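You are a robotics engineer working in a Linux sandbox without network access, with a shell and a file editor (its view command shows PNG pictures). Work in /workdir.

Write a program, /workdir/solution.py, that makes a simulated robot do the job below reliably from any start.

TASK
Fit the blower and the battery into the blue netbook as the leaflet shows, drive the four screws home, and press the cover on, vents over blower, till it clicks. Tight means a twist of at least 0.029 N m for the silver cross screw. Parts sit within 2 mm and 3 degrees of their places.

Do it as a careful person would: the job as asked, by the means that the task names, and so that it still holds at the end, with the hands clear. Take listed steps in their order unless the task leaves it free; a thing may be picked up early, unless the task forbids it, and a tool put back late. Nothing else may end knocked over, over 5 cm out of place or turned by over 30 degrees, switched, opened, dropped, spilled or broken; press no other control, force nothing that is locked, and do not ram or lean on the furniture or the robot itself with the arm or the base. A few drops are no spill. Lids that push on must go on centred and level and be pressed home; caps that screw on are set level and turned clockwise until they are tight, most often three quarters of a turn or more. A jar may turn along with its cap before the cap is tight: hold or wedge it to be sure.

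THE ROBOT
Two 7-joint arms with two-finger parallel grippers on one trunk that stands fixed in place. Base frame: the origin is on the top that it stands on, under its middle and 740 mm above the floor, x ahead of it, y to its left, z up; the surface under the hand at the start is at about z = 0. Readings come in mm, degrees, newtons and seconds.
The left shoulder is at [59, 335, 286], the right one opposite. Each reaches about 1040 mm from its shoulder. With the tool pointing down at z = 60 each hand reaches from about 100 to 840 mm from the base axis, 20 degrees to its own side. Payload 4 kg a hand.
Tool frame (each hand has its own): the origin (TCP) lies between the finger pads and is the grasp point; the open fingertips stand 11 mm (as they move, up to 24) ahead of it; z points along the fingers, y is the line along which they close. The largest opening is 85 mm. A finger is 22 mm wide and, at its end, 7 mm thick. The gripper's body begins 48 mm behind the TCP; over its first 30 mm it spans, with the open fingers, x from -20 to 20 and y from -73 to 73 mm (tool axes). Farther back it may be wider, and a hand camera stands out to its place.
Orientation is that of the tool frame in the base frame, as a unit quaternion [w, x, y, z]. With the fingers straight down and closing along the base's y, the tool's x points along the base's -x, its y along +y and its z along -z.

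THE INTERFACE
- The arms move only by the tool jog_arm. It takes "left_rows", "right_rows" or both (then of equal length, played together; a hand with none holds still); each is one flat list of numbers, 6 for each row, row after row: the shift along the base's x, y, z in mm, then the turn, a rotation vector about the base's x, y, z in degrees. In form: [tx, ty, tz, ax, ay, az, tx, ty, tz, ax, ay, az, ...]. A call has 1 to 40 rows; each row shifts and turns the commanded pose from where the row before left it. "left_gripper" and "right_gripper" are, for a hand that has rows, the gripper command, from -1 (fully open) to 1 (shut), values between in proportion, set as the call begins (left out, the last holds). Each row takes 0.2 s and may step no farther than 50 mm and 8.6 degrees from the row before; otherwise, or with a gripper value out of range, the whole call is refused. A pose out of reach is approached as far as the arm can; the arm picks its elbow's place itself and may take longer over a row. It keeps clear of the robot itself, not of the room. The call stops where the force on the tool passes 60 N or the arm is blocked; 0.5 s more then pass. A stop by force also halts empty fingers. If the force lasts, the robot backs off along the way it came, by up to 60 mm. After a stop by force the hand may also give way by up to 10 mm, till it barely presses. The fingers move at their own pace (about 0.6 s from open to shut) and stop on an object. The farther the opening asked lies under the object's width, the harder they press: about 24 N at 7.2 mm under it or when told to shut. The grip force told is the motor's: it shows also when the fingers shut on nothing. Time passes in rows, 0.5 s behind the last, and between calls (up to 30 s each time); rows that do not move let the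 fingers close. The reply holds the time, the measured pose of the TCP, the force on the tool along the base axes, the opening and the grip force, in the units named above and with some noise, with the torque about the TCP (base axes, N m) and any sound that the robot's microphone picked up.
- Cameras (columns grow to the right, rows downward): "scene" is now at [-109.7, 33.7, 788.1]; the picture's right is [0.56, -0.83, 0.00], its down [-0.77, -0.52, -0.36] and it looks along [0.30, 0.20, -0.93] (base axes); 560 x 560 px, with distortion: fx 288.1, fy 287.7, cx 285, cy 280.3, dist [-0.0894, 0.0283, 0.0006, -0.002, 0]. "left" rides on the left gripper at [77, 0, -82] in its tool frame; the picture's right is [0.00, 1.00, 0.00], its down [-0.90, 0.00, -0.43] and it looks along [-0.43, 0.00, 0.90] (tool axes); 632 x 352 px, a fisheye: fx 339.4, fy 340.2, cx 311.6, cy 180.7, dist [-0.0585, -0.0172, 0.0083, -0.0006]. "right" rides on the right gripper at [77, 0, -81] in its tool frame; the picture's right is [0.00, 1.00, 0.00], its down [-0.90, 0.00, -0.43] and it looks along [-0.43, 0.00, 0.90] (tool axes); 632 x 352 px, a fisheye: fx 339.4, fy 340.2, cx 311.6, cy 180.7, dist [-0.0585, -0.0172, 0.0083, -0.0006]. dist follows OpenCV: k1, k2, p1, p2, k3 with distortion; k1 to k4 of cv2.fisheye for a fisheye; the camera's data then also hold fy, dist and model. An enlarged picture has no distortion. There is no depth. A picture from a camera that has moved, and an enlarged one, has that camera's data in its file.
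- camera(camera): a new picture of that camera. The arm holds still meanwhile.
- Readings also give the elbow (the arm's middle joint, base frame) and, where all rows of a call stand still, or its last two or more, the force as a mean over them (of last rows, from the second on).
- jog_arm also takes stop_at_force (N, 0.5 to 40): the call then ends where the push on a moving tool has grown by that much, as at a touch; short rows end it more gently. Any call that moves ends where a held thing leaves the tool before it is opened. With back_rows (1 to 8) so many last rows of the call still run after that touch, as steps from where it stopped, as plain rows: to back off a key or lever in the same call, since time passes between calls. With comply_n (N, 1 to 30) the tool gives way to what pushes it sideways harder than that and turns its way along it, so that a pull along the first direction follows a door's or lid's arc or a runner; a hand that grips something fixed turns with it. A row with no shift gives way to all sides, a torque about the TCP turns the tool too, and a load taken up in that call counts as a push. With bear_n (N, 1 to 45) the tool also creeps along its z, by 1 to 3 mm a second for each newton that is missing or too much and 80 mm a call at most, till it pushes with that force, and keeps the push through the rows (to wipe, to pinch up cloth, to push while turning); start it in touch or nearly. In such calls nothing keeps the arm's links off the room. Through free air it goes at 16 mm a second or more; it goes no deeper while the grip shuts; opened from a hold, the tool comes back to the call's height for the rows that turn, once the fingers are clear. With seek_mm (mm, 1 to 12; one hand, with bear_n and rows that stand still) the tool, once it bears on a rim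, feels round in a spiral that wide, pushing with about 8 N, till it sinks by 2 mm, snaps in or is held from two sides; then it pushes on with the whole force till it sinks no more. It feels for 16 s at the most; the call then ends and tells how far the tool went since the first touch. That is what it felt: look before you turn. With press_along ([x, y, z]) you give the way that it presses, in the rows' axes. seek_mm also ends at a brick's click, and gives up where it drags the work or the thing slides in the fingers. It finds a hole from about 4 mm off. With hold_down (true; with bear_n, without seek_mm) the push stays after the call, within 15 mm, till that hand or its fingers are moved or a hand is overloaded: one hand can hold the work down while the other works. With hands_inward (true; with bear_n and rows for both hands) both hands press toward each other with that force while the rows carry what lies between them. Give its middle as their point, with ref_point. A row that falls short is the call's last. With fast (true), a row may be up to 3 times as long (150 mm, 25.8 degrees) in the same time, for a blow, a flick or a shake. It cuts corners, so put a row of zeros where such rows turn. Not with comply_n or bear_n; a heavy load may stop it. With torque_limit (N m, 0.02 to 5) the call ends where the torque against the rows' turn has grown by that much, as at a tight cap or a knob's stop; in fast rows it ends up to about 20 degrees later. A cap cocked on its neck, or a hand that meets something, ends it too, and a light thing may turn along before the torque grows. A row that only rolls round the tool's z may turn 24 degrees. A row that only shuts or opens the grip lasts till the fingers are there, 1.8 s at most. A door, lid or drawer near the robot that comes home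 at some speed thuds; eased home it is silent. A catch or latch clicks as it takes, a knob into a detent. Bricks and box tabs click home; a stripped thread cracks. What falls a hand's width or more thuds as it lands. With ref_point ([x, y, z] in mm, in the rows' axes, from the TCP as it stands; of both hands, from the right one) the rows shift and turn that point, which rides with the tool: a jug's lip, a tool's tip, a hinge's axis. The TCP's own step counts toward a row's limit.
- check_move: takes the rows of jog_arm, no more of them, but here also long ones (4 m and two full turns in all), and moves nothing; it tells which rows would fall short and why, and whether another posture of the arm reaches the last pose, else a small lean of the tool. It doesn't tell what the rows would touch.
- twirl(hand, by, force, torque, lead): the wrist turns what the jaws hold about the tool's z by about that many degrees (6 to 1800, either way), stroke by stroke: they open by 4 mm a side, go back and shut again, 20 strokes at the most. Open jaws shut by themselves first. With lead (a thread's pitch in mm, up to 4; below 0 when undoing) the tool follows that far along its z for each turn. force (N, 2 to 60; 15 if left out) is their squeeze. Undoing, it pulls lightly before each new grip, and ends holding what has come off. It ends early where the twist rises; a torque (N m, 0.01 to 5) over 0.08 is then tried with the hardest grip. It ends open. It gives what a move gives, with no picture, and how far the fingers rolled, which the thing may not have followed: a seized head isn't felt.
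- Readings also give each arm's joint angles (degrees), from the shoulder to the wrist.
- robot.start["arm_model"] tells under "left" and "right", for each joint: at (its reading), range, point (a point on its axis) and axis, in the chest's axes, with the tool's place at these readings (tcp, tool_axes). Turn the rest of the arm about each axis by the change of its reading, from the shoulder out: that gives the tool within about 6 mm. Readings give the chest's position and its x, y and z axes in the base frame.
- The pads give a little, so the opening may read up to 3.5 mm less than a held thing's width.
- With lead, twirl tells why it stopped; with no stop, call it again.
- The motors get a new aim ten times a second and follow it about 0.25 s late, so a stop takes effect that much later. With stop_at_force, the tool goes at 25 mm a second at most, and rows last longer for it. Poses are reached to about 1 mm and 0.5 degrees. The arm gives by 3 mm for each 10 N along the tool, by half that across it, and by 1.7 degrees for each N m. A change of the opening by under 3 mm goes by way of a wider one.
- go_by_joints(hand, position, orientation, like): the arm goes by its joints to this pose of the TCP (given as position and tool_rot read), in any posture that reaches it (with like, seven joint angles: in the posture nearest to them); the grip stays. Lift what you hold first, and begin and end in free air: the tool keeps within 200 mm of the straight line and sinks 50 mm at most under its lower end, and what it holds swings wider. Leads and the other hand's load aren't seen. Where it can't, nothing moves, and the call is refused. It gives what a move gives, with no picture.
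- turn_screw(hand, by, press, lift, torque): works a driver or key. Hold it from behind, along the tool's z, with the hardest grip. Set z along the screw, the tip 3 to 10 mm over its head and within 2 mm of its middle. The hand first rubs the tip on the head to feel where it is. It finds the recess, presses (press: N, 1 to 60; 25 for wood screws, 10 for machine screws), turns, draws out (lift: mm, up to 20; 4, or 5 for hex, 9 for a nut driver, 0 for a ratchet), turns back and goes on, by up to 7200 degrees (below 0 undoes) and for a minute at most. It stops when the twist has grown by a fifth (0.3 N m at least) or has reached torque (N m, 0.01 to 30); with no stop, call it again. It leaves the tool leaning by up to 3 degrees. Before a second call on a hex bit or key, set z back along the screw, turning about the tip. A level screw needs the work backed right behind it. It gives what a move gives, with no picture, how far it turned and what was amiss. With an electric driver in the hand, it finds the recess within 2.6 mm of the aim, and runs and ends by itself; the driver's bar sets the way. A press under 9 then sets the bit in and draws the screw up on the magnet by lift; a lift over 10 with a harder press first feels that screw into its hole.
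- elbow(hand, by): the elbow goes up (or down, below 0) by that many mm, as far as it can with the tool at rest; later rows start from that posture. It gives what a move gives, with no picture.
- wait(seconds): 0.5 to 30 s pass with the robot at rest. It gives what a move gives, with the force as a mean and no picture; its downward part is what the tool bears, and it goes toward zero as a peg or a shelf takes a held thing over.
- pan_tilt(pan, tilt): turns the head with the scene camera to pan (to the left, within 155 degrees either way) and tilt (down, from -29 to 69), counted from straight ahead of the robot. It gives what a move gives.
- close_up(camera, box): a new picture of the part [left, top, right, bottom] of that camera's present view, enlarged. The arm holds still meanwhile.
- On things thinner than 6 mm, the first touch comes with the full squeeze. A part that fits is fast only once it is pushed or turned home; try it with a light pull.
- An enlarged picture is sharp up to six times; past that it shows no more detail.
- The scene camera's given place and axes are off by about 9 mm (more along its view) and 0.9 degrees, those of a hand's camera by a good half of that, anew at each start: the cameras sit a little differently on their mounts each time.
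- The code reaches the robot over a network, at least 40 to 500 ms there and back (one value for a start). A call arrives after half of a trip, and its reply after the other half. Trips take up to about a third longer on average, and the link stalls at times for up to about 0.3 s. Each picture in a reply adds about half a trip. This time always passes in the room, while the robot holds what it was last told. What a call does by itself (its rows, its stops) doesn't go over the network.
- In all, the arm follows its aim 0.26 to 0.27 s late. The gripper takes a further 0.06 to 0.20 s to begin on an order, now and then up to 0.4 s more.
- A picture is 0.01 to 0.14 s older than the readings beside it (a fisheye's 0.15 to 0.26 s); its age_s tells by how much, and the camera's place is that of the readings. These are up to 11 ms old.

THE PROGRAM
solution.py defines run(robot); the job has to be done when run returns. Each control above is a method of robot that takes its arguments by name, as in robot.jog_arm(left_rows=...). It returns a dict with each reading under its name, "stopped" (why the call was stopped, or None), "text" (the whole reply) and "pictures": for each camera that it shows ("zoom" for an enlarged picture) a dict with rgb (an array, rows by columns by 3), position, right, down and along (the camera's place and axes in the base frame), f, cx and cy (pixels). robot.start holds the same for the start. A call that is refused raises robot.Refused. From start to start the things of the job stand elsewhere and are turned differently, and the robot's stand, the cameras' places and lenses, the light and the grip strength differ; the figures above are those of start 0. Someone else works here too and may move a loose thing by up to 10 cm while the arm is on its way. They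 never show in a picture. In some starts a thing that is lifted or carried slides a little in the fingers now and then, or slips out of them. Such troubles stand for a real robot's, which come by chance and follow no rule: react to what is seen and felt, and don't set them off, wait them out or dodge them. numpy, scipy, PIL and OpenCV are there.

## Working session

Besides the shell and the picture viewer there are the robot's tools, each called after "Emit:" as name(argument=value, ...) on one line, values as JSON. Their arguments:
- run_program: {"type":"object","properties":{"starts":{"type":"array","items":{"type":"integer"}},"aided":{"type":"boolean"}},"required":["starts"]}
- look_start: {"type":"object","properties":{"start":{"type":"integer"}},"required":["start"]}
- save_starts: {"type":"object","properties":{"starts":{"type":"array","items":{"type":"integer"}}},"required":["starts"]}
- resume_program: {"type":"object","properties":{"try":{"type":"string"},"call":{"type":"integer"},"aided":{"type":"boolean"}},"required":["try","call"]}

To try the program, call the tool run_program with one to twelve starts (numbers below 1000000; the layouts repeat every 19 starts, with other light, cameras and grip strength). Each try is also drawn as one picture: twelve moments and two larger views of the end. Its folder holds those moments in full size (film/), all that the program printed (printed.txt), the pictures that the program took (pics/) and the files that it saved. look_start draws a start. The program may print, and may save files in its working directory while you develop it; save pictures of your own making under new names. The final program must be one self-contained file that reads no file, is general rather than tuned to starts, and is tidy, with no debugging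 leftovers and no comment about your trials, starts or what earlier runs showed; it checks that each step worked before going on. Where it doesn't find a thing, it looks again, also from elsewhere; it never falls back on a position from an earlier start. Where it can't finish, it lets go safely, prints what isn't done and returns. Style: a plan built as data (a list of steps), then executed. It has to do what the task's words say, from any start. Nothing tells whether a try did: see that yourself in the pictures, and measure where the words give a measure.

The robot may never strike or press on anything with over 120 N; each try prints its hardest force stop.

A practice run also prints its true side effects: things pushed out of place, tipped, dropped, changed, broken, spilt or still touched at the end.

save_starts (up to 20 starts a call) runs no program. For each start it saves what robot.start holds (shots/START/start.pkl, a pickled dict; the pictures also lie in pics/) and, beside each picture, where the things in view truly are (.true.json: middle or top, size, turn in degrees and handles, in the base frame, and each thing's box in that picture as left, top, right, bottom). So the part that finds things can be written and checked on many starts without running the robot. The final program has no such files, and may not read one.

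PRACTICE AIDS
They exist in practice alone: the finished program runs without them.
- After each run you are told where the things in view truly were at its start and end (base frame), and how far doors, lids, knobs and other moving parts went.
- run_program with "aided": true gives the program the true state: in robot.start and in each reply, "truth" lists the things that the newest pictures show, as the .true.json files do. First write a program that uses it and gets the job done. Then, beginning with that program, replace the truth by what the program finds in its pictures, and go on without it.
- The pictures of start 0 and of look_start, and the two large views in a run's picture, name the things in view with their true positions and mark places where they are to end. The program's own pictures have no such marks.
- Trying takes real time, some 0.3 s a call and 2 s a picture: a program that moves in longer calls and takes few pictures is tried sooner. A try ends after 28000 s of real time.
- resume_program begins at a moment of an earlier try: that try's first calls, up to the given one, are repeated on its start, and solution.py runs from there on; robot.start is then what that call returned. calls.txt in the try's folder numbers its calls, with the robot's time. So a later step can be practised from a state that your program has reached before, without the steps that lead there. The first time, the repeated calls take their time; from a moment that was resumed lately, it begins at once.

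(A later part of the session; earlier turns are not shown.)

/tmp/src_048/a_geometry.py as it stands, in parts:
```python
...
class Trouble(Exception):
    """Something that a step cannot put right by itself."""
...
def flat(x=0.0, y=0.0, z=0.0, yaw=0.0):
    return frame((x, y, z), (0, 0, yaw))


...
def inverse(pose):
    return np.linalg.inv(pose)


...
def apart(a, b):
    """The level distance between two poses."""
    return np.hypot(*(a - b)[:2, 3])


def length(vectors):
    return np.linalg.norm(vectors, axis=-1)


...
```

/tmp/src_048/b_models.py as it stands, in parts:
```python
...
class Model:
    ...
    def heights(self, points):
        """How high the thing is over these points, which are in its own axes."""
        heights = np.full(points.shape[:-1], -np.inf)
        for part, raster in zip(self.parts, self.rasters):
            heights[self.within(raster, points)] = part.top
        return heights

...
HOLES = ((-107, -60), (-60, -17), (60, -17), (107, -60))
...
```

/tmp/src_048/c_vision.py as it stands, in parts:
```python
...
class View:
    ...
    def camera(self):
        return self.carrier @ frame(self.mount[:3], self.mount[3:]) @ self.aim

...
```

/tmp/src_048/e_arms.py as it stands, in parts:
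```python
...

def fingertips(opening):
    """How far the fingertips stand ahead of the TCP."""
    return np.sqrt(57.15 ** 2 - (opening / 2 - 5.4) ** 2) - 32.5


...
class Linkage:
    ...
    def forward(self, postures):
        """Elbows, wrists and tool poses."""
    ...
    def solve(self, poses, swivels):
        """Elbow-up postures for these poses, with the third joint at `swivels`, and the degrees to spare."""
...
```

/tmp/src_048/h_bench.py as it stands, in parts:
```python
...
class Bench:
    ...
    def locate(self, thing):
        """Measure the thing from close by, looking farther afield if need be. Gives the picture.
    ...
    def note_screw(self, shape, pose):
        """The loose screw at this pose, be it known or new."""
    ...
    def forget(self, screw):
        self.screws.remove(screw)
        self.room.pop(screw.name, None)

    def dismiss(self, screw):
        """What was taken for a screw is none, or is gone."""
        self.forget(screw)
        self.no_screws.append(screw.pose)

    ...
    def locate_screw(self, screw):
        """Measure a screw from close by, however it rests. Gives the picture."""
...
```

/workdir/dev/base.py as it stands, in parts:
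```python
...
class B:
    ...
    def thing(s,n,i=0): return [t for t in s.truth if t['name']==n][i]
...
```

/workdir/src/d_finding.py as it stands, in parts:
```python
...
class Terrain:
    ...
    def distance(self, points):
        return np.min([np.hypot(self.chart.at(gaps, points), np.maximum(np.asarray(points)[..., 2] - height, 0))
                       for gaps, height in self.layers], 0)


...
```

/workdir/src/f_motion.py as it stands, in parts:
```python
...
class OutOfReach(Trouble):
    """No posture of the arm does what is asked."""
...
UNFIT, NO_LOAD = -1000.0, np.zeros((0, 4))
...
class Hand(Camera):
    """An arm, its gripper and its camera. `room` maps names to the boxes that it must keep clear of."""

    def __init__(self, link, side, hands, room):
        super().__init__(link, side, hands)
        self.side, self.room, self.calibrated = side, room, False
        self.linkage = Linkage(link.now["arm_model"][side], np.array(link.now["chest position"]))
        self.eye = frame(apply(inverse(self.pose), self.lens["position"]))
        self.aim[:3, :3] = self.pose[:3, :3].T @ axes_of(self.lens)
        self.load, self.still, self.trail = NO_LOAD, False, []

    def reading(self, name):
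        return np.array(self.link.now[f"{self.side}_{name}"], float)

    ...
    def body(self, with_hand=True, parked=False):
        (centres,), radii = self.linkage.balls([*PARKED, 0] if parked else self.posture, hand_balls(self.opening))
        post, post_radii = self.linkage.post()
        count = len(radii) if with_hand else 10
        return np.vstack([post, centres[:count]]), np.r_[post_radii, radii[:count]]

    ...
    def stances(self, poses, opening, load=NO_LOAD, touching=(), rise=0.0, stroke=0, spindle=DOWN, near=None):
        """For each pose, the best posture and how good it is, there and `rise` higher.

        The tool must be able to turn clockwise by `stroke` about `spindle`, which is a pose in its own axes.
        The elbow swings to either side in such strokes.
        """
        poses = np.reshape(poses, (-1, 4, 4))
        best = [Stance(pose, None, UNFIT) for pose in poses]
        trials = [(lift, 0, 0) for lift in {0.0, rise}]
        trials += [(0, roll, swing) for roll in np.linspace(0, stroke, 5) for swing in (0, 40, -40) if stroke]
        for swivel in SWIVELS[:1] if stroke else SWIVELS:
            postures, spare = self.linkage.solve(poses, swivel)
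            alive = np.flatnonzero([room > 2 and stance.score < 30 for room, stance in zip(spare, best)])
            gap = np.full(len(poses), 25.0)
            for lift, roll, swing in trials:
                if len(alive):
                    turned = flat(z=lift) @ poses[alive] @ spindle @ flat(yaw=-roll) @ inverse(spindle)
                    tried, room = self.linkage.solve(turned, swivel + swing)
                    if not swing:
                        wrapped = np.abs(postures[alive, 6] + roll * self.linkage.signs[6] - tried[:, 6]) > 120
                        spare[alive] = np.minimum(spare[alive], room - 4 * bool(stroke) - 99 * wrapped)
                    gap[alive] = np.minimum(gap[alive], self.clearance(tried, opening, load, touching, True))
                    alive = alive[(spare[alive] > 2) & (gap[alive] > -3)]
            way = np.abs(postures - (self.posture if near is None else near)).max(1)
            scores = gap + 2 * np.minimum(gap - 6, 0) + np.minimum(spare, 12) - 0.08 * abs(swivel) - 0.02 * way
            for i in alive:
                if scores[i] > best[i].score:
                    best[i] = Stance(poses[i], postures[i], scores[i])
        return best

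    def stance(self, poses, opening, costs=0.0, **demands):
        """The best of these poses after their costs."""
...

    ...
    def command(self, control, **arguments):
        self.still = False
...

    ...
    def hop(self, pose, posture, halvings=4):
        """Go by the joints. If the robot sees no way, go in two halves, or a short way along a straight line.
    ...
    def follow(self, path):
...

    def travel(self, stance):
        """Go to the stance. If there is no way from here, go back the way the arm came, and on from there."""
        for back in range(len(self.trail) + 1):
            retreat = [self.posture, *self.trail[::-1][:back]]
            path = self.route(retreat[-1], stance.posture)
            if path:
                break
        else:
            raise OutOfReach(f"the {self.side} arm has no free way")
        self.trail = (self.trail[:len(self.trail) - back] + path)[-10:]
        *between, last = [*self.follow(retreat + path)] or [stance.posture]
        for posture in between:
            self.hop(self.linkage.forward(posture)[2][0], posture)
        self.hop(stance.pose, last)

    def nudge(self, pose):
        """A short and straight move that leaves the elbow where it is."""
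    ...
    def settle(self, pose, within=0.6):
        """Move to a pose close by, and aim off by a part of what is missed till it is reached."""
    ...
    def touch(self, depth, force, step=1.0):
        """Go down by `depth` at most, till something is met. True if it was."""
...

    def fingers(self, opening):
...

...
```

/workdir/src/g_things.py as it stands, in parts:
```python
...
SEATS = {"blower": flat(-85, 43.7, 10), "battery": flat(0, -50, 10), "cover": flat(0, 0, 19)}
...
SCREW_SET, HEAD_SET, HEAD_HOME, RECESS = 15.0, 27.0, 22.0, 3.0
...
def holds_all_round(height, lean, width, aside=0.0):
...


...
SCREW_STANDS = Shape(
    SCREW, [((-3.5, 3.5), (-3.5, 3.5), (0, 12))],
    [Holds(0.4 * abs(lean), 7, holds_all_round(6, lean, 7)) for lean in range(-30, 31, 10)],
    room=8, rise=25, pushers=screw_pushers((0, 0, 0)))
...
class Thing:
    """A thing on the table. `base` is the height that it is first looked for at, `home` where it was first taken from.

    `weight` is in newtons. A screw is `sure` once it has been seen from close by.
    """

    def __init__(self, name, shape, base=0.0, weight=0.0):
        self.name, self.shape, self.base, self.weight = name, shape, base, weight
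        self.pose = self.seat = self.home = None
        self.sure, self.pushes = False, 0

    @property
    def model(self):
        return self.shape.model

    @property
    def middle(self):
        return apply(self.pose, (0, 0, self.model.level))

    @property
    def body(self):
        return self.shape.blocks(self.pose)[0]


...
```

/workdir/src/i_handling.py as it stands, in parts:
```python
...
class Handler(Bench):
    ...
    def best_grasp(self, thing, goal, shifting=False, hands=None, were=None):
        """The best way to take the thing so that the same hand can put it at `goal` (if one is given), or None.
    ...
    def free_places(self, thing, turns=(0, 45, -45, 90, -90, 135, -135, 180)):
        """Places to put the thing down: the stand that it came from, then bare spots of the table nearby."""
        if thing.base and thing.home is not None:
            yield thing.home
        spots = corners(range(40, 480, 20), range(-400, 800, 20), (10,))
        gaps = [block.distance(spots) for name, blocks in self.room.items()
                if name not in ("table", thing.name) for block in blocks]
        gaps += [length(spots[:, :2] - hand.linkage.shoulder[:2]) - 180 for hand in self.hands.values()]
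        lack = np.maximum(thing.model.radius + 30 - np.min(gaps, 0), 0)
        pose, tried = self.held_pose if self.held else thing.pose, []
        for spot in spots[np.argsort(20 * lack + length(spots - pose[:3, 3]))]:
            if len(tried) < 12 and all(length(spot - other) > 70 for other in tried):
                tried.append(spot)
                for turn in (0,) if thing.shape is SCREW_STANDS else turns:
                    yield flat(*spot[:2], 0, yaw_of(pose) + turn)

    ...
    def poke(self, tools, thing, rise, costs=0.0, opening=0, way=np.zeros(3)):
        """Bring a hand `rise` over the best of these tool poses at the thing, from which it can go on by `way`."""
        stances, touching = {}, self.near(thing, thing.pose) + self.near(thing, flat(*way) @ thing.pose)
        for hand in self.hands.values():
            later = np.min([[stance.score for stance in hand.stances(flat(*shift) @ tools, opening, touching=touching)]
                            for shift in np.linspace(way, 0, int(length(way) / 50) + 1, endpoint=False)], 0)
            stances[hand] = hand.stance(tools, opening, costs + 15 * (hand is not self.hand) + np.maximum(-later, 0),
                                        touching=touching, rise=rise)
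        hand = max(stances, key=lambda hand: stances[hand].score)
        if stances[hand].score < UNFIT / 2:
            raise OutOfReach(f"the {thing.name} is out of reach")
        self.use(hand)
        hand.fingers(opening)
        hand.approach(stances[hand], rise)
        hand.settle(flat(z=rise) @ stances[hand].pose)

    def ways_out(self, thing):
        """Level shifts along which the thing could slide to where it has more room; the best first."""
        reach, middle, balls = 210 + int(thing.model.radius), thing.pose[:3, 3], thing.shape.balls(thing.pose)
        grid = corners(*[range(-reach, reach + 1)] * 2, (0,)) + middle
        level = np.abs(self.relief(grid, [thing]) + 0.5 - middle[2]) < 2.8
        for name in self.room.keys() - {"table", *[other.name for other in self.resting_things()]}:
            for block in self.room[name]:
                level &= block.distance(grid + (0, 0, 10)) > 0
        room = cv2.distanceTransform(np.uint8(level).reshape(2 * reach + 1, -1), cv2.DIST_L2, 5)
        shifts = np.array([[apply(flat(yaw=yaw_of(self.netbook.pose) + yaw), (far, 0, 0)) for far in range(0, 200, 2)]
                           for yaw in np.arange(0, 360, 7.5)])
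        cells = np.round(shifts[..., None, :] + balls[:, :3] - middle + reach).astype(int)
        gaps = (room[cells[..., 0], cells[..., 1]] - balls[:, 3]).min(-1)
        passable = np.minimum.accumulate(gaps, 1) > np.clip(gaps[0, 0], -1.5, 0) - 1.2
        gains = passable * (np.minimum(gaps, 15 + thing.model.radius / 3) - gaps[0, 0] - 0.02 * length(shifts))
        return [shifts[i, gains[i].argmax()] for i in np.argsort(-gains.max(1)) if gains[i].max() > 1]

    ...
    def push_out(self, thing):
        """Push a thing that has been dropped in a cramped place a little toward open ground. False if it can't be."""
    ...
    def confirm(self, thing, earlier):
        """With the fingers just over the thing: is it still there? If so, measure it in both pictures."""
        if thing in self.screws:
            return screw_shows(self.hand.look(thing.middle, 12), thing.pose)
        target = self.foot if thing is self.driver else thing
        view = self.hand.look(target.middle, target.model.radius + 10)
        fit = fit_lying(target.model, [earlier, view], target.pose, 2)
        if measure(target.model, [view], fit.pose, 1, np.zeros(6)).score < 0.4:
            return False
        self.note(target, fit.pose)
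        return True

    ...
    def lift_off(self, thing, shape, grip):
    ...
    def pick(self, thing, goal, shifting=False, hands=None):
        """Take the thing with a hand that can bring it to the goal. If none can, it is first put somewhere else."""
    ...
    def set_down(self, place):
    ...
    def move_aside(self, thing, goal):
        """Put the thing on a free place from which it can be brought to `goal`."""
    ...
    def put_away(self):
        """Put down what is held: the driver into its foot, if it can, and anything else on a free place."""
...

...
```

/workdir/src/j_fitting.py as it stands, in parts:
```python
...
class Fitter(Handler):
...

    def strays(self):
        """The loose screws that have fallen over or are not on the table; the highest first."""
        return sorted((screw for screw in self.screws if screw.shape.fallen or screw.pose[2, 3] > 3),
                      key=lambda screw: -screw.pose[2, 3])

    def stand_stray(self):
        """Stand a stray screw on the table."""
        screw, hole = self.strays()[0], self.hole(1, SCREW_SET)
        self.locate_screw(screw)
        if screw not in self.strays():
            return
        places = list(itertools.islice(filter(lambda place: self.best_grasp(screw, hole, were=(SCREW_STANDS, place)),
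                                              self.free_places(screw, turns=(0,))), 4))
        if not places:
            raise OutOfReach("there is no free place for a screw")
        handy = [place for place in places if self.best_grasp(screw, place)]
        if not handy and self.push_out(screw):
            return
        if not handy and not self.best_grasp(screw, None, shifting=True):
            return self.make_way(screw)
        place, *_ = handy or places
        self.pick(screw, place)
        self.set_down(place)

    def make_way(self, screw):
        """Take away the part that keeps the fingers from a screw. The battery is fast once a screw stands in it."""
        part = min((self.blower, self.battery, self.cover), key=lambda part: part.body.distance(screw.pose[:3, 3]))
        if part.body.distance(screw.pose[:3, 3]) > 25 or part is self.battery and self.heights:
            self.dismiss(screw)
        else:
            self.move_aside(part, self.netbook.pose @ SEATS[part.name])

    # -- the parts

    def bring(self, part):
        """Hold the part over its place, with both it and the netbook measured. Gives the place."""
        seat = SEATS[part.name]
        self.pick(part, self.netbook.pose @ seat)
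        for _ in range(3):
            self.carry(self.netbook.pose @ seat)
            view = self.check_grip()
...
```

```bash
cd /workdir; python3 - <<'E'
import re
def sub(path,a,b,n=1):
    s=open(path).read(); assert s.count(a)>=1,(path,a); open(path,'w').write(s.replace(a,b,n))
# dead ends, elbow behind the trunk
sub('src/f_motion.py','''    """An arm, its gripper and its camera. `room` maps names to the boxes that it must keep clear of."""
''','''    """An arm, its gripper and its camera.

    `room` maps names to the boxes that it must keep clear of; `dead_ends` are postures that it could not get to.
    """
''')
sub('src/f_motion.py','self.load, self.still, self.trail = NO_LOAD, False, []','self.load, self.still, self.trail, self.dead_ends = NO_LOAD, False, [], []')
sub('src/f_motion.py','''            postures, spare = self.linkage.solve(poses, swivel)
            alive''','''            postures, spare = self.linkage.solve(poses, swivel)
            spare[behind_trunk(self.linkage.forward(postures)[0])] = 0
            alive''')
sub('src/f_motion.py','''- 0.08 * abs(swivel) - 0.02 * way
''','''- 0.08 * abs(swivel) - 0.02 * way
            scores -= 25 * sum(np.abs(postures - end)[:, :6].max(1) < 25 for end in self.dead_ends)
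''')
sub('src/f_motion.py','''        else:
            raise OutOfReach(f"the {self.side} arm has no free way")
        self.trail = (self.trail[:len(self.trail) - back] + path)[-10:]
        *between, last = [*self.follow(retreat + path)] or [stance.posture]
        for posture in between:
            self.hop(self.linkage.forward(posture)[2][0], posture)
        self.hop(stance.pose, last)
''','''        else:
            self.dead_ends.append(stance.posture)
            raise OutOfReach(f"the {self.side} arm has no free way")
        self.trail = (self.trail[:len(self.trail) - back] + path)[-10:]
        *between, last = [*self.follow(retreat + path)] or [stance.posture]
        try:
            for posture in between:
                self.hop(self.linkage.forward(posture)[2][0], posture)
            self.hop(stance.pose, last)
        except Stuck:
            self.dead_ends.append(stance.posture)
            raise
''')
sub('src/e_arms.py','''def fingertips(opening):''','''def behind_trunk(points):
    return (points[:, 0] < -60) & (np.abs(points[:, 1]) < 200)


def fingertips(opening):''')
# free places
sub('src/i_handling.py','''        gaps += [length(spots[:, :2] - hand.linkage.shoulder[:2]) - 180 for hand in self.hands.values()]
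        lack = np.maximum(thing.model.radius + 30 - np.min(gaps, 0), 0)
        pose, tried = self.held_pose if self.held else thing.pose, []
        for spot in spots[np.argsort(20 * lack + length(spots - pose[:3, 3]))]:''','''        gaps += [length(spots[:, :2] - hand.linkage.shoulder[:2]) - 180 for hand in self.hands.values()]
        lack = np.maximum(thing.model.radius + 30 - np.min(gaps, 0), 0)
        too_near = np.maximum(140 - np.min([*gaps[-2:], length(spots) - 100], 0), 0)
        pose, tried = self.held_pose if self.held else thing.pose, []
        for spot in spots[np.argsort(20 * lack + 2 * too_near + length(spots - pose[:3, 3]))]:''')
sub('src/i_handling.py','''        gains = passable * (np''','''        gains = (passable & (gaps > 8.5)) * (np''')
sub('src/i_handling.py','''        """Bring a hand `rise` over the best of these tool poses at the thing, from which it can go on by `way`."""''',
'''        """Bring a hand `rise` over the best of these tool poses at the thing, and give that pose.

        From there the hand can go on by `way`.
        """''')
sub('src/i_handling.py','''        hand.settle(flat(z=rise) @ stances[hand].pose)
''','''        hand.settle(flat(z=rise) @ stances[hand].pose)
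        return stances[hand].pose
''')
sub('src/i_handling.py','''        if thing in self.screws:
            self.dismiss(thing)
        raise Trouble(f"the {thing.name} could not be gripped")''','''        thing.missed = True
        raise Trouble(f"the {thing.name} could not be gripped")''')
sub('src/g_things.py','''A screw is `sure` once it has been seen from close by.''','''A screw is `sure` once it has been seen from close by, and `missed` if no grip took it.''')
sub('src/g_things.py','self.sure, self.pushes = False, 0','self.sure, self.missed, self.pushes = False, False, 0')
s=open('src/j_fitting.py').read()
a=s.index('    def strays(self):'); b=s.index('    # -- the parts')
s=s[:a]+'''    def strays(self):
        """The loose screws that have fallen over, are not on the table or can't be gripped; the highest first."""
        return sorted((screw for screw in self.screws if screw.shape.fallen or screw.pose[2, 3] > 3 or screw.missed),
                      key=lambda screw: -screw.pose[2, 3])

    def stand_stray(self):
        """Stand a stray screw on the table."""
        screw, hole = self.strays()[0], self.hole(1, SCREW_SET)
        if screw.missed:
            return self.make_way(screw)
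        self.locate_screw(screw)
        if screw not in self.strays() or self.accept(screw):
            return
        places = list(itertools.islice(filter(lambda place: self.best_grasp(screw, hole, were=(SCREW_STANDS, place)),
                                              self.free_places(screw, turns=(0,))), 4))
        if not places:
            raise OutOfReach("there is no free place for a screw")
        handy = [place for place in places if self.best_grasp(screw, place)]
        if not handy and self.push_out(screw):
            return
        if not handy and not self.best_grasp(screw, None, shifting=True):
            return self.make_way(screw)
        place, *_ = handy or places
        self.pick(screw, place)
        self.set_down(place)

    def accept(self, screw):
        """Count a screw as set if it stands in a hole of the fitted battery. True if it does."""
        for index in range(len(HOLES)) if self.battery.seat is not None and screw.shape is SCREW_STANDS else ():
            if apart(screw.pose, self.hole(index, 0)) < 1.2:
                self.forget(screw)
                self.heights[index] = HEAD_SET
        return screw not in self.screws

    def make_way(self, screw):
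        """Take away the part that keeps the fingers from a screw; before the battery, the screws that stand in it."""
        place = screw.pose[:3, 3]
        part = min((self.blower, self.battery, self.cover), key=lambda part: part.body.distance(place))
        if part.body.distance(place) > 25 or place[2] > part.middle[2] - 4 or part is self.battery and self.tight:
            self.dismiss(screw)
        elif part is self.battery and self.heights:
            self.unset_screw(min(self.heights))
        else:
            self.move_aside(part, self.netbook.pose @ SEATS[part.name])
            screw.missed = False

    def unset_screw(self, index):
        """Twirl a screw out of the hole in which it has been stood, and put it on the table."""
        self.locate(self.netbook)
        place = self.hole(index, SCREW_SET)
        target = self.poke(place @ np.array(holds_all_round(6, 0, 7)), self.battery, 25, opening=15)
        hand = self.hand
        if not hand.touch(20, 4, step=3):
            hand.settle(target, 0.8)
            for _ in range(4):
                hand.fingers(0)
                if "come off" in (hand.command("twirl", hand=hand.side, by=-360, lead=-0.5)["stopped"] or ""):
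                    del self.heights[index]
                    self.lift_off(self.note_screw(SCREW_STANDS, place), SCREW_STANDS, inverse(target) @ place)
                    return self.put_away()
        raise Trouble("a screw doesn't come out of its hole")

'''+s[b:]
open('src/j_fitting.py','w').write(s)
E
./build.sh dev/hooks.py; dev/tr.sh 054_start122 520 900 200 | head -70; cat dev/pv.py; grep -n "twirl\|pull" runs/055*/trace.txt | cut -c1-330
```

```text
[522 p123 t1132]   search NETBOOK [p103 p104 p105 p106 p107 p108] -> Fit([284.1, 299.9, 0, -90, 0] 0.94 0.98)
[522 p123 t1132]   search BLOWER [p103 p104 p105 p106 p107 p108] -> Fit([317.7, -75.9, 0, -86.1, 0] 0.95 0.95)
[522 p123 t1132]   search BATTERY [p103 p104 p105 p106 p107 p108] -> Fit([285.6, 73.7, 12, 7.8, 0] 0.88 0.95)
[522 p123 t1132]   search COVER [p103 p104 p105 p106 p107 p108] -> Fit([211.3, 687.6, 16, 86.3, 0] 0.99 1.00)
[522 p123 t1132]   search FOOT [p103 p104 p105 p106 p107 p108] -> Fit([483.3, -7, 0, 1.9, 0] 0.94 0.87)
[522 p123 t1132]   fallen_driver -> None
[526 p124 t1167]   fallen_driver -> None
[529 p125 t1172]   fallen_driver -> None
[566 p146 t1222]   search NETBOOK [p125 p126 p127 p128 p129 p130] -> Fit([284.9, 300.5, 0, -89.9, 0] 0.93 0.97)
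[566 p146 t1222]   search BLOWER [p125 p126 p127 p128 p129 p130] -> Fit([318.4, -75.4, 0, -86.1, 0] 0.95 0.95)
[566 p146 t1222]   search BATTERY [p125 p126 p127 p128 p129 p130] -> Fit([286.4, 74.2, 12, 7.9, 0] 0.84 0.95)
[566 p146 t1222]   search COVER [p125 p126 p127 p128 p129 p130] -> Fit([211.6, 687.5, 16, 86.3, 0] 1.00 0.98)
[566 p146 t1222]   search FOOT [p125 p126 p127 p128 p129 p130] -> Fit([484, -6.4, 0, -3.9, 0] 0.93 0.89)
[566 p146 t1222]   fallen_driver -> None
[570 p147 t1259]   fallen_driver -> None
[573 p148 t1265]   fallen_driver -> None
[608 p169 t1308]   search NETBOOK [p148 p149 p150 p151 p152 p153] -> Fit([285.3, 301.3, 0, -90, 0] 0.92 0.95)
[608 p169 t1308]   search BLOWER [p148 p149 p150 p151 p152 p153] -> Fit([318.9, -74.2, 0, -85.9, 0] 0.97 0.95)
[608 p169 t1308]   search BATTERY [p148 p149 p150 p151 p152 p153] -> Fit([286.8, 75.1, 12, 7.9, 0] 0.84 0.95)
[608 p169 t1308]   search COVER [p148 p149 p150 p151 p152 p153] -> Fit([211.5, 687.2, 16, 86.3, 0] 1.00 1.00)
[608 p169 t1308]   search FOOT [p148 p149 p150 p151 p152 p153] -> Fit([484.3, -5.3, 0, 5.6, 0] 0.95 0.89)
[608 p169 t1308]   fallen_driver -> None
[612 p170 t1342]   fallen_driver -> None
[615 p171 t1348]   fallen_driver -> None
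[615 p171 t1348] TROUBLE Trouble('the screwdriver is not in sight') at locate < retrieve_driver
[615 p171 t1348] STEP 22 pick up the fallen screwdriver | [('ST', 196.8, -365.2, 0.0), ('ST', 197, -386.5, 0.0), ('ST', 147.5, 111.2, 0.0), ('ST', 417.8, -92.2, 0.0), ('ST', 33.7, -94.2, 0.0), ('ST', 
[618 p172 t1354]   fallen_driver -> None
[621 p173 t1360]   fallen_driver -> None
[659 p193 t1416]   search NETBOOK [p173 p174 p175 p176 p177 p178] -> Fit([284.1, 299.9, 0, -90, 0] 0.94 0.97)
[659 p193 t1416]   search BLOWER [p173 p174 p175 p176 p177 p178] -> Fit([317.7, -76, 0, -86.1, 0] 0.95 0.95)
[659 p193 t1416]   search BATTERY [p173 p174 p175 p176 p177 p178] -> Fit([285.6, 73.7, 12, 7.8, 0] 0.88 0.95)
[659 p193 t1416]   search COVER [p173 p174 p175 p176 p177 p178] -> Fit([211.3, 687.5, 16, 86.3, 0] 1.00 1.00)
[659 p193 t1416]   search FOOT [p173 p174 p175 p176 p177 p178] -> Fit([483.3, -7, 0, -4.4, 0] 0.94 0.87)
[659 p193 t1416]   fallen_driver -> None
[663 p194 t1451]   fallen_driver -> None
[666 p195 t1456]   fallen_driver -> None
[703 p216 t1506]   search NETBOOK [p195 p196 p197 p198 p199 p200] -> Fit([285, 300.3, 0, -89.9, 0] 0.93 0.97)
[703 p216 t1506]   search BLOWER [p195 p196 p197 p198 p199 p200] -> Fit([318.4, -75.5, 0, -86.1, 0] 0.95 0.95)
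[703 p216 t1506]   search BATTERY [p195 p196 p197 p198 p199 p200] -> Fit([286.4, 74.1, 12, 7.9, 0] 0.84 0.95)
[703 p216 t1506]   search COVER [p195 p196 p197 p198 p199 p200] -> Fit([211.4, 687.4, 16, 86.3, 0] 1.00 0.98)
[703 p216 t1506]   search FOOT [p195 p196 p197 p198 p199 p200] -> Fit([484, -6.5, 0, 6.6, 0] 0.94 0.87)
[703 p216 t1506]   fallen_driver -> None
[707 p217 t1541]   fallen_driver -> None
[710 p218 t1547]   fallen_driver -> None
[745 p239 t1590]   search NETBOOK [p218 p219 p220 p221 p222 p223] -> Fit([285.3, 301.2, 0, -90, 0] 0.92 0.95)
[745 p239 t1590]   search BLOWER [p218 p219 p220 p221 p222 p223] -> Fit([318.9, -74.2, 0, -85.9, 0] 0.96 0.95)
[745 p239 t1590]   search BATTERY [p218 p219 p220 p221 p222 p223] -> Fit([286.9, 75.1, 12, 7.9, 0] 0.85 0.95)
[745 p239 t1590]   search COVER [p218 p219 p220 p221 p222 p223] -> Fit([211.6, 687.1, 16, 86.3, 0] 0.98 1.00)
[745 p239 t1590]   search FOOT [p218 p219 p220 p221 p222 p223] -> Fit([484.3, -5.4, 0, -5.1, 0] 0.95 0.89)
[745 p239 t1590]   fallen_driver -> None
[749 p240 t1627]   fallen_driver -> None
[752 p241 t1633]   fallen_driver -> None
[752 p241 t1633] TROUBLE Trouble('the screwdriver is not in sight') at locate < retrieve_driver
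[752 p241 t1633] STEP 24 pick up the fallen screwdriver | [('ST', 196.8, -365.2, 0.0), ('ST', 197, -386.5, 0.0), ('ST', 147.5, 111.2, 0.0), ('ST', 417.8, -92.2, 0.0), ('ST', 33.7, -94.2, 0.0), ('ST', 
[755 p242 t1638]   fallen_driver -> None
[758 p243 t1644]   fallen_driver -> None
[796 p263 t1702]   search NETBOOK [p243 p244 p245 p246 p247 p248] -> Fit([284.1, 299.9, 0, -90, 0] 0.94 0.97)
[796 p263 t1702]   search BLOWER [p243 p244 p245 p246 p247 p248] -> Fit([317.7, -76, 0, -86.2, 0] 0.96 0.95)
[796 p263 t1702]   search BATTERY [p243 p244 p245 p246 p247 p248] -> Fit([285.6, 73.7, 12, 7.8, 0] 0.88 0.95)
[796 p263 t1702]   search COVER [p243 p244 p245 p246 p247 p248] -> Fit([211.2, 687.3, 16, 86.3, 0] 0.99 1.00)
[796 p263 t1702]   search FOOT [p243 p244 p245 p246 p247 p248] -> Fit([483.3, -7, 0, 1.7, 0] 0.94 0.87)
[796 p263 t1702]   fallen_driver -> None
[801 p264 t1737]   fallen_driver -> None
[804 p265 t1742]   fallen_driver -> None
[807 p266 t1747]   fallen_driver -> None
[810 p267 t1753]   fallen_driver -> None
[811 p267 t1760]    TRUE green cross screwdriver [422, -5, 27] 65.0 106 
[811 p267 t1760]    TRUE screwdriver foot [481, -11, 20] -127.0 0 
[814 p268 t1762]   fallen_driver -> Fit([424.5, -4.9, 18.7, 169.7, 13.8] 0.88 0.93)
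[814 p268 t1762] TROUBLE Trouble('the screwdriver is not in sight') at locate < retrieve_driver
from v import *
# pv.py run size ncols idx...
V,C=loadlog(sys.argv[1]); size=int(sys.argv[2])
ims=[]
for i in sys.argv[4:]:
    v=V[int(i)]; I=overlay(v,None,None,size,text=f'{i} {v.tag}'); ims.append(I)
sheet(ims,int(sys.argv[3]))
6:[10 p2 t310] pull 0 0.0 7.2 [-1.3, -1.4, -0.4] stopped in row 3 (ri [ 69.  41.   0. 102.  -1.  38.  51.] [([224.0, 107.0, 21.0], -174.0)]
8:[14 p3 t315] pull 1 0.1 7.2 [-0.3, -0.4, -0.5] stopped in row 3 (ri [ 61.  42. -12. 101.  12.  38.  80.] [([224.0, 107.0, 21.0], -171.0)]
12:[21 p4 t326] pull 2 -0.2 7.2 [0.0, -1.3, -0.7] stopped in row 4 (ri [ 54.  44. -23. 101.  25.  41.  69.] [([225.0, 108.0, 21.0], -171.0)]
16:[28 p5 t338] pull 3 0.0 7.2 [-1.2, -0.9, 0.4] stopped in row 3 (ri [ 48.  46. -34. 100.  35.  44.  61.] [([224.0, 107.0, 21.0], -171.0)]
20:[35 p6 t349] pull 4 0.0 7.1 [0.5, 1.0, 0.3] stopped in row 3 (ri [ 43.  49. -42. 100.  43.  48.  54.] [([225.0, 107.0, 21.0], -172.0)]
24:[42 p7 t361] pull 5 0.0 7.4 [-0.5, -0.5, 0.3] stopped in row 3 (ri [ 39.  53. -50. 100.  50.  52.  49.] [([224.0, 107.0, 21.0], -173.0)]
28:[49 p8 t372] pull 6 0.1 7.2 [0.0, -0.2, -0.1] stopped in row 3 (ri [ 36.  57. -58. 100.  58.  58.  43.] [([224.0, 107.0, 21.0], -171.0)]
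31:[53 p8 t417] twirl None None strokes: 4
33:[57 p9 t421] pull 7 0.2 7.3 [-0.8, -0.2, 0.7] stopped in row 3 (ri [ 46.  48. -38. 100.  39.  46.  18.] [([224.0, 107.0, 21.0], -175.0)]
37:[61 p9 t435] twirl it has come off its thread and is still held None stopped: it has come off its thread and is still held
39:[64 p10 t438] pull 8 4.5 7.1 [-0.1, -0.1, 0.1]  [ 32.  62. -68. 100.  64.  66. 158.] [([224.0, 108.0, 31.0], -15.0)]
43:[67 p11 t442] END wall 349 cpu 2 MB 264 {'jog_arm': (33, 61), 'go_by_joints': (10, 13), 'wait': (11, 15), 'close_up': (11, 14), 'twirl': (2, 56)}
```

```bash
cd /workdir/dev; python3 pv.py 054_start122 420 3 101 102 123 124 264 265 266 267 100
```

```text
(no output)
```

View /tmp/a.png

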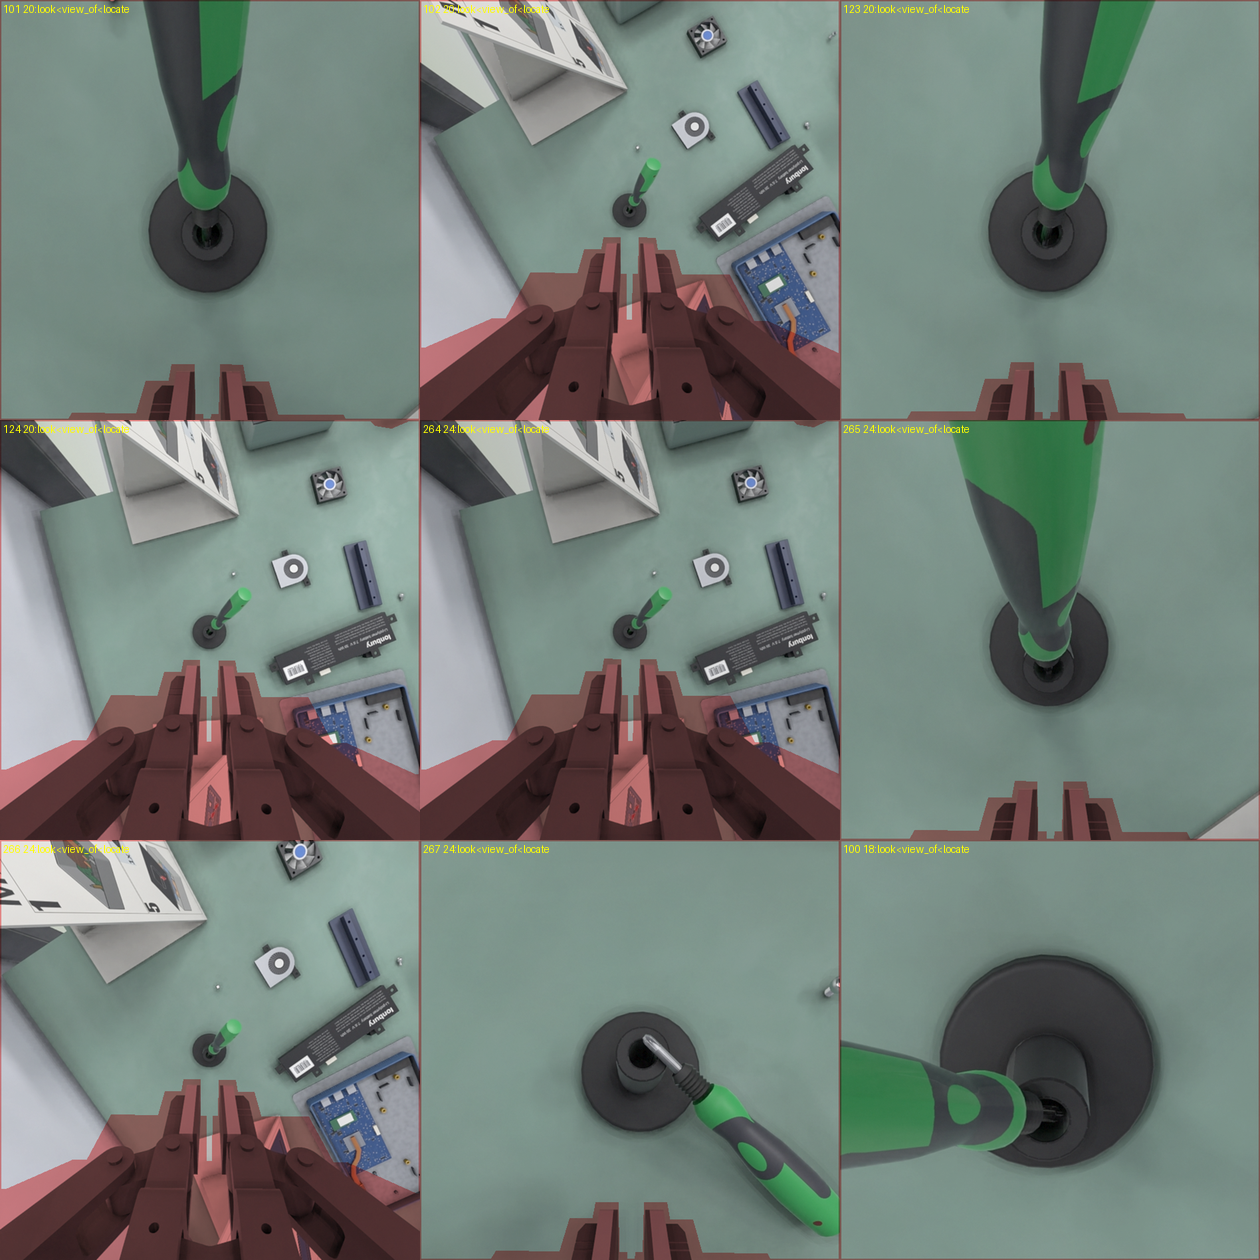

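```bash
cd /workdir; awk -F'[][ ]' '$2>=425 && $2<=490' runs/054_start122/trace.txt | cut -c1-230 | grep -v "screw_heads\|specks" | tail -50; grep -n "TRUE green" runs/054_start122/trace.txt | tail; grep -n "TRUE green\|TROUBLE" runs/054_start121/trace.txt | cut -c1-160 | tail -40
```

```text
[435 p93 t997]   best_grasp screwdriver -> Grasp(left [0.0, 0.0, 106.0, -15.0, 0.0] [38.0, 42.0, 0.0, 82.0, -0.0, 56.0, 157.0] -1)
[435 p93 t997]   driving left [268.0, 360.5, 22.0, 0.0, 0.0] -> Driving(Stance([268.0, 360.5, 128.0, -150.0, 0.0] [-8.0, 6.0, 0.0, 142.0, 0.0, 32.0, -22.0] 30) 180)
[435 p93 t997]   best_grasp screwdriver -> Grasp(left [0.0, 0.0, 106.0, -0.0, 0.0] [38.0, 42.0, 0.0, 82.0, -0.0, 56.0, 157.0] -2)
[442 p94 t1012]   search FOOT [p93] -> Fit([484.2, -6.9, 0.0, -15.3, 0.0] 0.77 1.00)
[442 p94 t1012]   best_grasp screwdriver -> Grasp(left [0.0, 0.0, 106.0, -0.0, 0.0] [38.0, 42.0, 0.0, 82.0, -0.0, 56.0, 157.0] 4)
[443 p94 t1014]   jog {'left_gripper': 0.17370892018779338} [485.4, -6.7, 180.9, 164.9, 169.8] j3,7 [-3.0, 149.0] open 34.8 [0.0, -0.3, -0.2] [-0.01, 0.02, 0.01] 
[446 p95 t1017]   fit_lying FOOT [p93 p94] -> Fit([484.2, -6.8, 0.0, -18.7, 0.0] 0.84 1.00)
[446 p95 t1017]   measure FOOT [p94] -> Fit([484.2, -6.8, 0.0, -18.7, 0.0] 0.83 1.00)
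[448 p95 t1023]   lower_fingers screwdriver [484.2, -6.8, 112.0, 164.3, 180.0] -> True
[449 p95 t1024]   jog {'left_gripper': 1.0} [484.5, -6.6, 112.1, 164.4, 179.9] j3,7 [-4.0, 155.0] open 21.1 [-0.8, -0.5, 0.2] [-0.03, 0.02, -0.03] 
[449 p95 t1024]   hold screwdriver [0.2, -0.0, 106.1, -179.9, 179.9] -> None
[450 p95 t1026] TROUBLE Trouble('the held thing slipped out of the fingers')
[450 p95 t1026] STEP 15 raise the hand clear and empty it | screws [('ST', 196.8, -365.2, 0.0), ('ST', 197.0, -386.5, 0.0), ('ST', 147.5, 111.2, 0.0), ('ST', 417.8, -92.2, 0.0), ('ST', 33.7, -94.2, 0.0), ('ST', 21.8, 172.0, 0.0), 
[451 p95 t1027]    !! go_by_joints stopped (left hand): the held thing left the tool; the commanded pose is now the measured one
[454 p96 t1030]   search FOOT [p95] -> Fit([484.1, -6.7, 0.0, -13.5, 0.0] 0.80 1.00)
[454 p96 t1030] STEP 16 drop test
[454 p96 t1030]   best_grasp screwdriver -> Grasp(right [0.0, 0.0, 106.0, -105.0, 0.0] [37.0, 41.0, 0.0, 84.0, -0.0, 55.0, 38.0] -1)
[454 p96 t1030]   driving right [268.0, 360.5, 22.0, 0.0, 0.0] -> Driving(Stance([266.1, 357.3, 128.0, 30.0, 2.0] [74.0, 69.0, 0.0, 21.0, 0.0, 88.0, 136.0] 20) 180)
[454 p96 t1030]   best_grasp screwdriver -> Grasp(left [0.0, 0.0, 106.0, -15.0, 0.0] [38.0, 42.0, 0.0, 82.0, -0.0, 56.0, 157.0] 5)
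[454 p96 t1030]   driving left [268.0, 360.5, 22.0, 0.0, 0.0] -> Driving(Stance([268.0, 360.5, 128.0, -150.0, 0.0] [-8.0, 6.0, 0.0, 142.0, 0.0, 32.0, -22.0] 29) 180)
[454 p96 t1030]   best_grasp screwdriver -> Grasp(left [-0.0, 0.0, 106.0, -0.0, 0.0] [38.0, 42.0, 0.0, 82.0, -0.0, 56.0, 157.0] 4)
[457 p97 t1034]   search FOOT [p96] -> Fit([484.0, -6.7, 0.0, -11.2, 0.0] 0.82 1.00)
[457 p97 t1034]   best_grasp screwdriver -> Grasp(left [0.0, 0.0, 106.0, -0.0, 0.0] [38.0, 42.0, 0.0, 82.0, -0.0, 56.0, 157.0] 4)
[458 p97 t1036]   jog {'left_gripper': 0.17370892018779338} [485.3, -6.9, 181.6, 164.9, 170.1] j3,7 [-2.0, 150.0] open 34.9 [-0.5, -0.5, -0.2] [0.0, 0.02, -0.02] 
[461 p98 t1039]   fit_lying FOOT [p96 p97] -> Fit([484.1, -6.6, 0.0, -8.1, 0.0] 0.79 1.00)
[461 p98 t1039]   measure FOOT [p97] -> Fit([484.1, -6.6, 0.0, -8.1, 0.0] 0.76 1.00)
[464 p98 t1046]   lower_fingers screwdriver [484.1, -6.6, 112.0, 164.3, 180.0] -> True
[464 p98 t1047]    TRUE green cross screwdriver [476.0, -5.0, 79.0] -8.0 12 
[465 p98 t1047]   jog {'left_gripper': 1.0} [484.4, -6.4, 112.4, 164.4, 179.8] j3,7 [-5.0, 154.0] open 21.0 [0.0, 1.2, 0.6] [-0.01, 0.05, -0.01] 
[465 p98 t1047]   hold screwdriver [0.2, -0.0, 106.4, -179.9, 179.8] -> None
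[466 p98 t1049]   take screwdriver -> True
[466 p98 t1049] TROUBLE Trouble("the screwdriver can't be brought to its place as it is held")
[466 p98 t1049] STEP 17 raise the hand clear and empty it | screws [('ST', 196.8, -365.2, 0.0), ('ST', 197.0, -386.5, 0.0), ('ST', 147.5, 111.2, 0.0), ('ST', 417.8, -92.2, 0.0), ('ST', 33.7, -94.2, 0.0), ('ST', 21.8, 172.0, 0.0), 
[469 p99 t1052]   search FOOT [p98] -> Fit([484.3, -6.4, 0.0, -12.9, 0.0] 0.91 1.00)
[472 p100 t1056]   measure DRIVER [p99] -> Fit([484.5, -6.7, 64.5, 0.1, 0.3] 0.77 0.58)
[472 p100 t1056]   measure COLLAR [p99] -> Fit([491.9, -6.5, 66.8, -0.0, 10.8] 0.87 0.34)
[472 p100 t1056]   measure COLLAR [p99] -> Fit([481.9, -6.6, 64.0, 0.1, 3.9] 0.02 0.68)
[472 p100 t1056]   measure COLLAR [p99] -> Fit([475.3, -6.2, 63.6, 0.3, 13.2] 0.28 0.74)
[472 p100 t1056]   measure COLLAR [p99] -> Fit([475.1, -6.7, 63.6, 0.1, 13.5] 0.27 0.73)
[472 p100 t1056]   hold screwdriver [-7.3, -1.1, 104.1, -179.9, 169.0] -> None
[472 p100 t1058]    TRUE green cross screwdriver [460.0, -23.0, 80.0] -9.0 33 
[473 p100 t1058] TROUBLE Trouble('the held thing slipped out of the fingers') at command < _cmded < go < hop < nudge < settle < hold_at < feel < stow_driver < put_away < recover
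[473 p100 t1058] STEP 18 raise the hand clear and empty it | screws [('ST', 196.8, -365.2, 0.0), ('ST', 197.0, -386.5, 0.0), ('ST', 147.5, 111.2, 0.0), ('ST', 417.8, -92.2, 0.0), ('ST', 33.7, -94.2, 0.0), ('ST', 21.8, 172.0, 0.0),
[474 p100 t1059]   jog {'left_gripper': 0.7887323943661972} [497.7, -6.1, 151.5, -179.9, 169.0] j3,7 [-2.0, 146.0] open 10.2 [0.3, 0.7, -0.9] [0.01, 0.05, -0.04] 
[478 p101 t1065]   search FOOT [p100] -> Fit([484.2, -6.7, 0.0, -12.5, 0.0] 0.80 1.00)
[478 p101 t1065] TROUBLE Trouble('the screwdriver is not in its foot') at check_foot < recover
[478 p101 t1065] STEP 19 raise the hand clear and empty it | screws [('ST', 196.8, -365.2, 0.0), ('ST', 197.0, -386.5, 0.0), ('ST', 147.5, 111.2, 0.0), ('ST', 417.8, -92.2, 0.0), ('ST', 33.7, -94.2, 0.0), ('ST', 21.8, 172.0, 0.0),
[478 p101 t1065] STEP 20 pick up the fallen screwdriver | screws [('ST', 196.8, -365.2, 0.0), ('ST', 197.0, -386.5, 0.0), ('ST', 147.5, 111.2, 0.0), ('ST', 417.8, -92.2, 0.0), ('ST', 33.7, -94.2, 0.0), ('ST', 21.8, 172.0, 0.0), ('
[481 p102 t1069]   fallen_driver -> None
[484 p103 t1075]   fallen_driver -> None
321:[402 p89 t902]    TRUE green cross screwdriver [489.0, -11.0, 88.0] -58.0 73 
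322:[403 p89 t906]    TRUE green cross screwdriver [482.0, 23.0, 114.0] -7.0 53 
336:[414 p90 t949]    TRUE green cross screwdriver [443.0, 49.0, 89.0] 23.0 27 
337:[415 p90 t952]    TRUE green cross screwdriver [439.0, 42.0, 101.0] 27.0 47 
338:[416 p90 t955]    TRUE green cross screwdriver [506.0, -47.0, 221.0] 10.0 60 
339:[417 p90 t956]    TRUE green cross screwdriver [505.0, -47.0, 163.0] 10.0 60 
341:[420 p91 t963]    TRUE green cross screwdriver [480.0, -86.0, 118.0] -21.0 43 
387:[464 p98 t1047]    TRUE green cross screwdriver [476.0, -5.0, 79.0] -8.0 12 
400:[472 p100 t1058]    TRUE green cross screwdriver [460.0, -23.0, 80.0] -9.0 33 
562:[811 p267 t1760]    TRUE green cross screwdriver [422.0, -5.0, 27.0] 65.0 106 
482:[511 p91 t1019]    TRUE green cross screwdriver [233.0, 203.0, 28.0] -103.0 90 
485:[513 p91 t1021]    TRUE green cross screwdriver [232.0, 196.0, 25.0] -103.0 90 
495:[524 p92 t1044]    TRUE green cross screwdriver [231.0, 193.0, 25.0] -103.0 90 
506:[533 p93 t1065]    TRUE green cross screwdriver [232.0, 196.0, 28.0] -103.0 89 
518:[545 p94 t1090]    TRUE green cross screwdriver [231.0, 193.0, 28.0] -96.0 89 
520:[546 p94 t1091]    TRUE green cross screwdriver [230.0, 189.0, 25.0] 74.0 90 
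523:[548 p94 t1092] TROUBLE Trouble('the screwdriver could not be gripped') at pick < retrieve_driver
537:[561 p96 t1121]    TRUE green cross screwdriver [230.0, 191.0, 30.0] 74.0 90 
540:[562 p96 t1122]    TRUE green cross screwdriver [229.0, 186.0, 25.0] 72.0 90 
549:[572 p97 t1144]    TRUE green cross screwdriver [228.0, 188.0, 30.0] 73.0 89 
560:[583 p98 t1167]    TRUE green cross screwdriver [228.0, 188.0, 27.0] 73.0 90 
561:[584 p98 t1169]    TRUE green cross screwdriver [227.0, 184.0, 26.0] 72.0 90 
574:[594 p99 t1192]    TRUE green cross screwdriver [226.0, 185.0, 30.0] 73.0 90 
585:[606 p100 t1217]    TRUE green cross screwdriver [225.0, 181.0, 25.0] -112.0 90 
588:[608 p100 t1218] TROUBLE Trouble('the screwdriver could not be gripped') at pick < retrieve_driver
613:[632 p103 t1270]    TRUE green cross screwdriver [224.0, 182.0, 30.0] -112.0 89 
633:[655 p105 t1318]    TRUE green cross screwdriver [222.0, 179.0, 26.0] 65.0 90 
642:[665 p106 t1339]    TRUE green cross screwdriver [223.0, 182.0, 27.0] 62.0 89 
645:[668 p106 t1341] TROUBLE Trouble('the screwdriver could not be gripped') at pick < retrieve_driver
658:[681 p108 t1369]    TRUE green cross screwdriver [222.0, 181.0, 32.0] 61.0 89 
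661:[682 p108 t1370]    TRUE green cross screwdriver [222.0, 181.0, 89.0] 61.0 89 
663:[683 p108 t1372]    TRUE green cross screwdriver [284.0, 54.0, 76.0] 31.0 63 
664:[684 p108 t1374]    TRUE green cross screwdriver [387.0, -57.0, 158.0] 15.0 40 
666:[687 p109 t1380]    TRUE green cross screwdriver [324.0, 22.0, 93.0] 42.0 33 
679:[697 p110 t1401]    TRUE green cross screwdriver [438.0, -39.0, 158.0] 91.0 40 
706:[717 p114 t1438]    TRUE green cross screwdriver [409.0, -12.0, 79.0] 52.0 11 
724:[736 p117 t1465]    TRUE green cross screwdriver [283.0, 126.0, 23.0] 4.0 89 
727:[737 p117 t1465] TROUBLE Trouble('test drop')
739:[751 p120 t1491]    TRUE green cross screwdriver [283.0, 128.0, 28.0] -45.0 90 
741:[752 p120 t1492]    TRUE green cross screwdriver [283.0, 128.0, 87.0] -42.0 90 
743:[753 p120 t1495]    TRUE green cross screwdriver [390.0, -58.0, 157.0] -25.0 48 
745:[756 p121 t1501]    TRUE green cross screwdriver [326.0, 24.0, 91.0] 12.0 43 
777:[788 p125 t1560] TROUBLE Trouble('test drop')
780:[788 p125 t1562]    TRUE green cross screwdriver [328.0, 95.0, 35.0] 3.0 88 
790:[804 p129 t1594]    TRUE green cross screwdriver [328.0, 96.0, 31.0] 3.0 83 
794:[807 p129 t1598]    TRUE green cross screwdriver [328.0, 97.0, 95.0] 3.0 84 
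797:[808 p129 t1601]    TRUE green cross screwdriver [384.0, 87.0, 113.0] -51.0 73 
798:[809 p129 t1604]    TRUE green cross screwdriver [384.0, 49.0, 122.0] -124.0 49 
799:[810 p129 t1608]    TRUE green cross screwdriver [443.0, 4.0, 152.0] -156.0 33 
801:[813 p130 t1614]    TRUE green cross screwdriver [387.0, -33.0, 116.0] -35.0 48 
```

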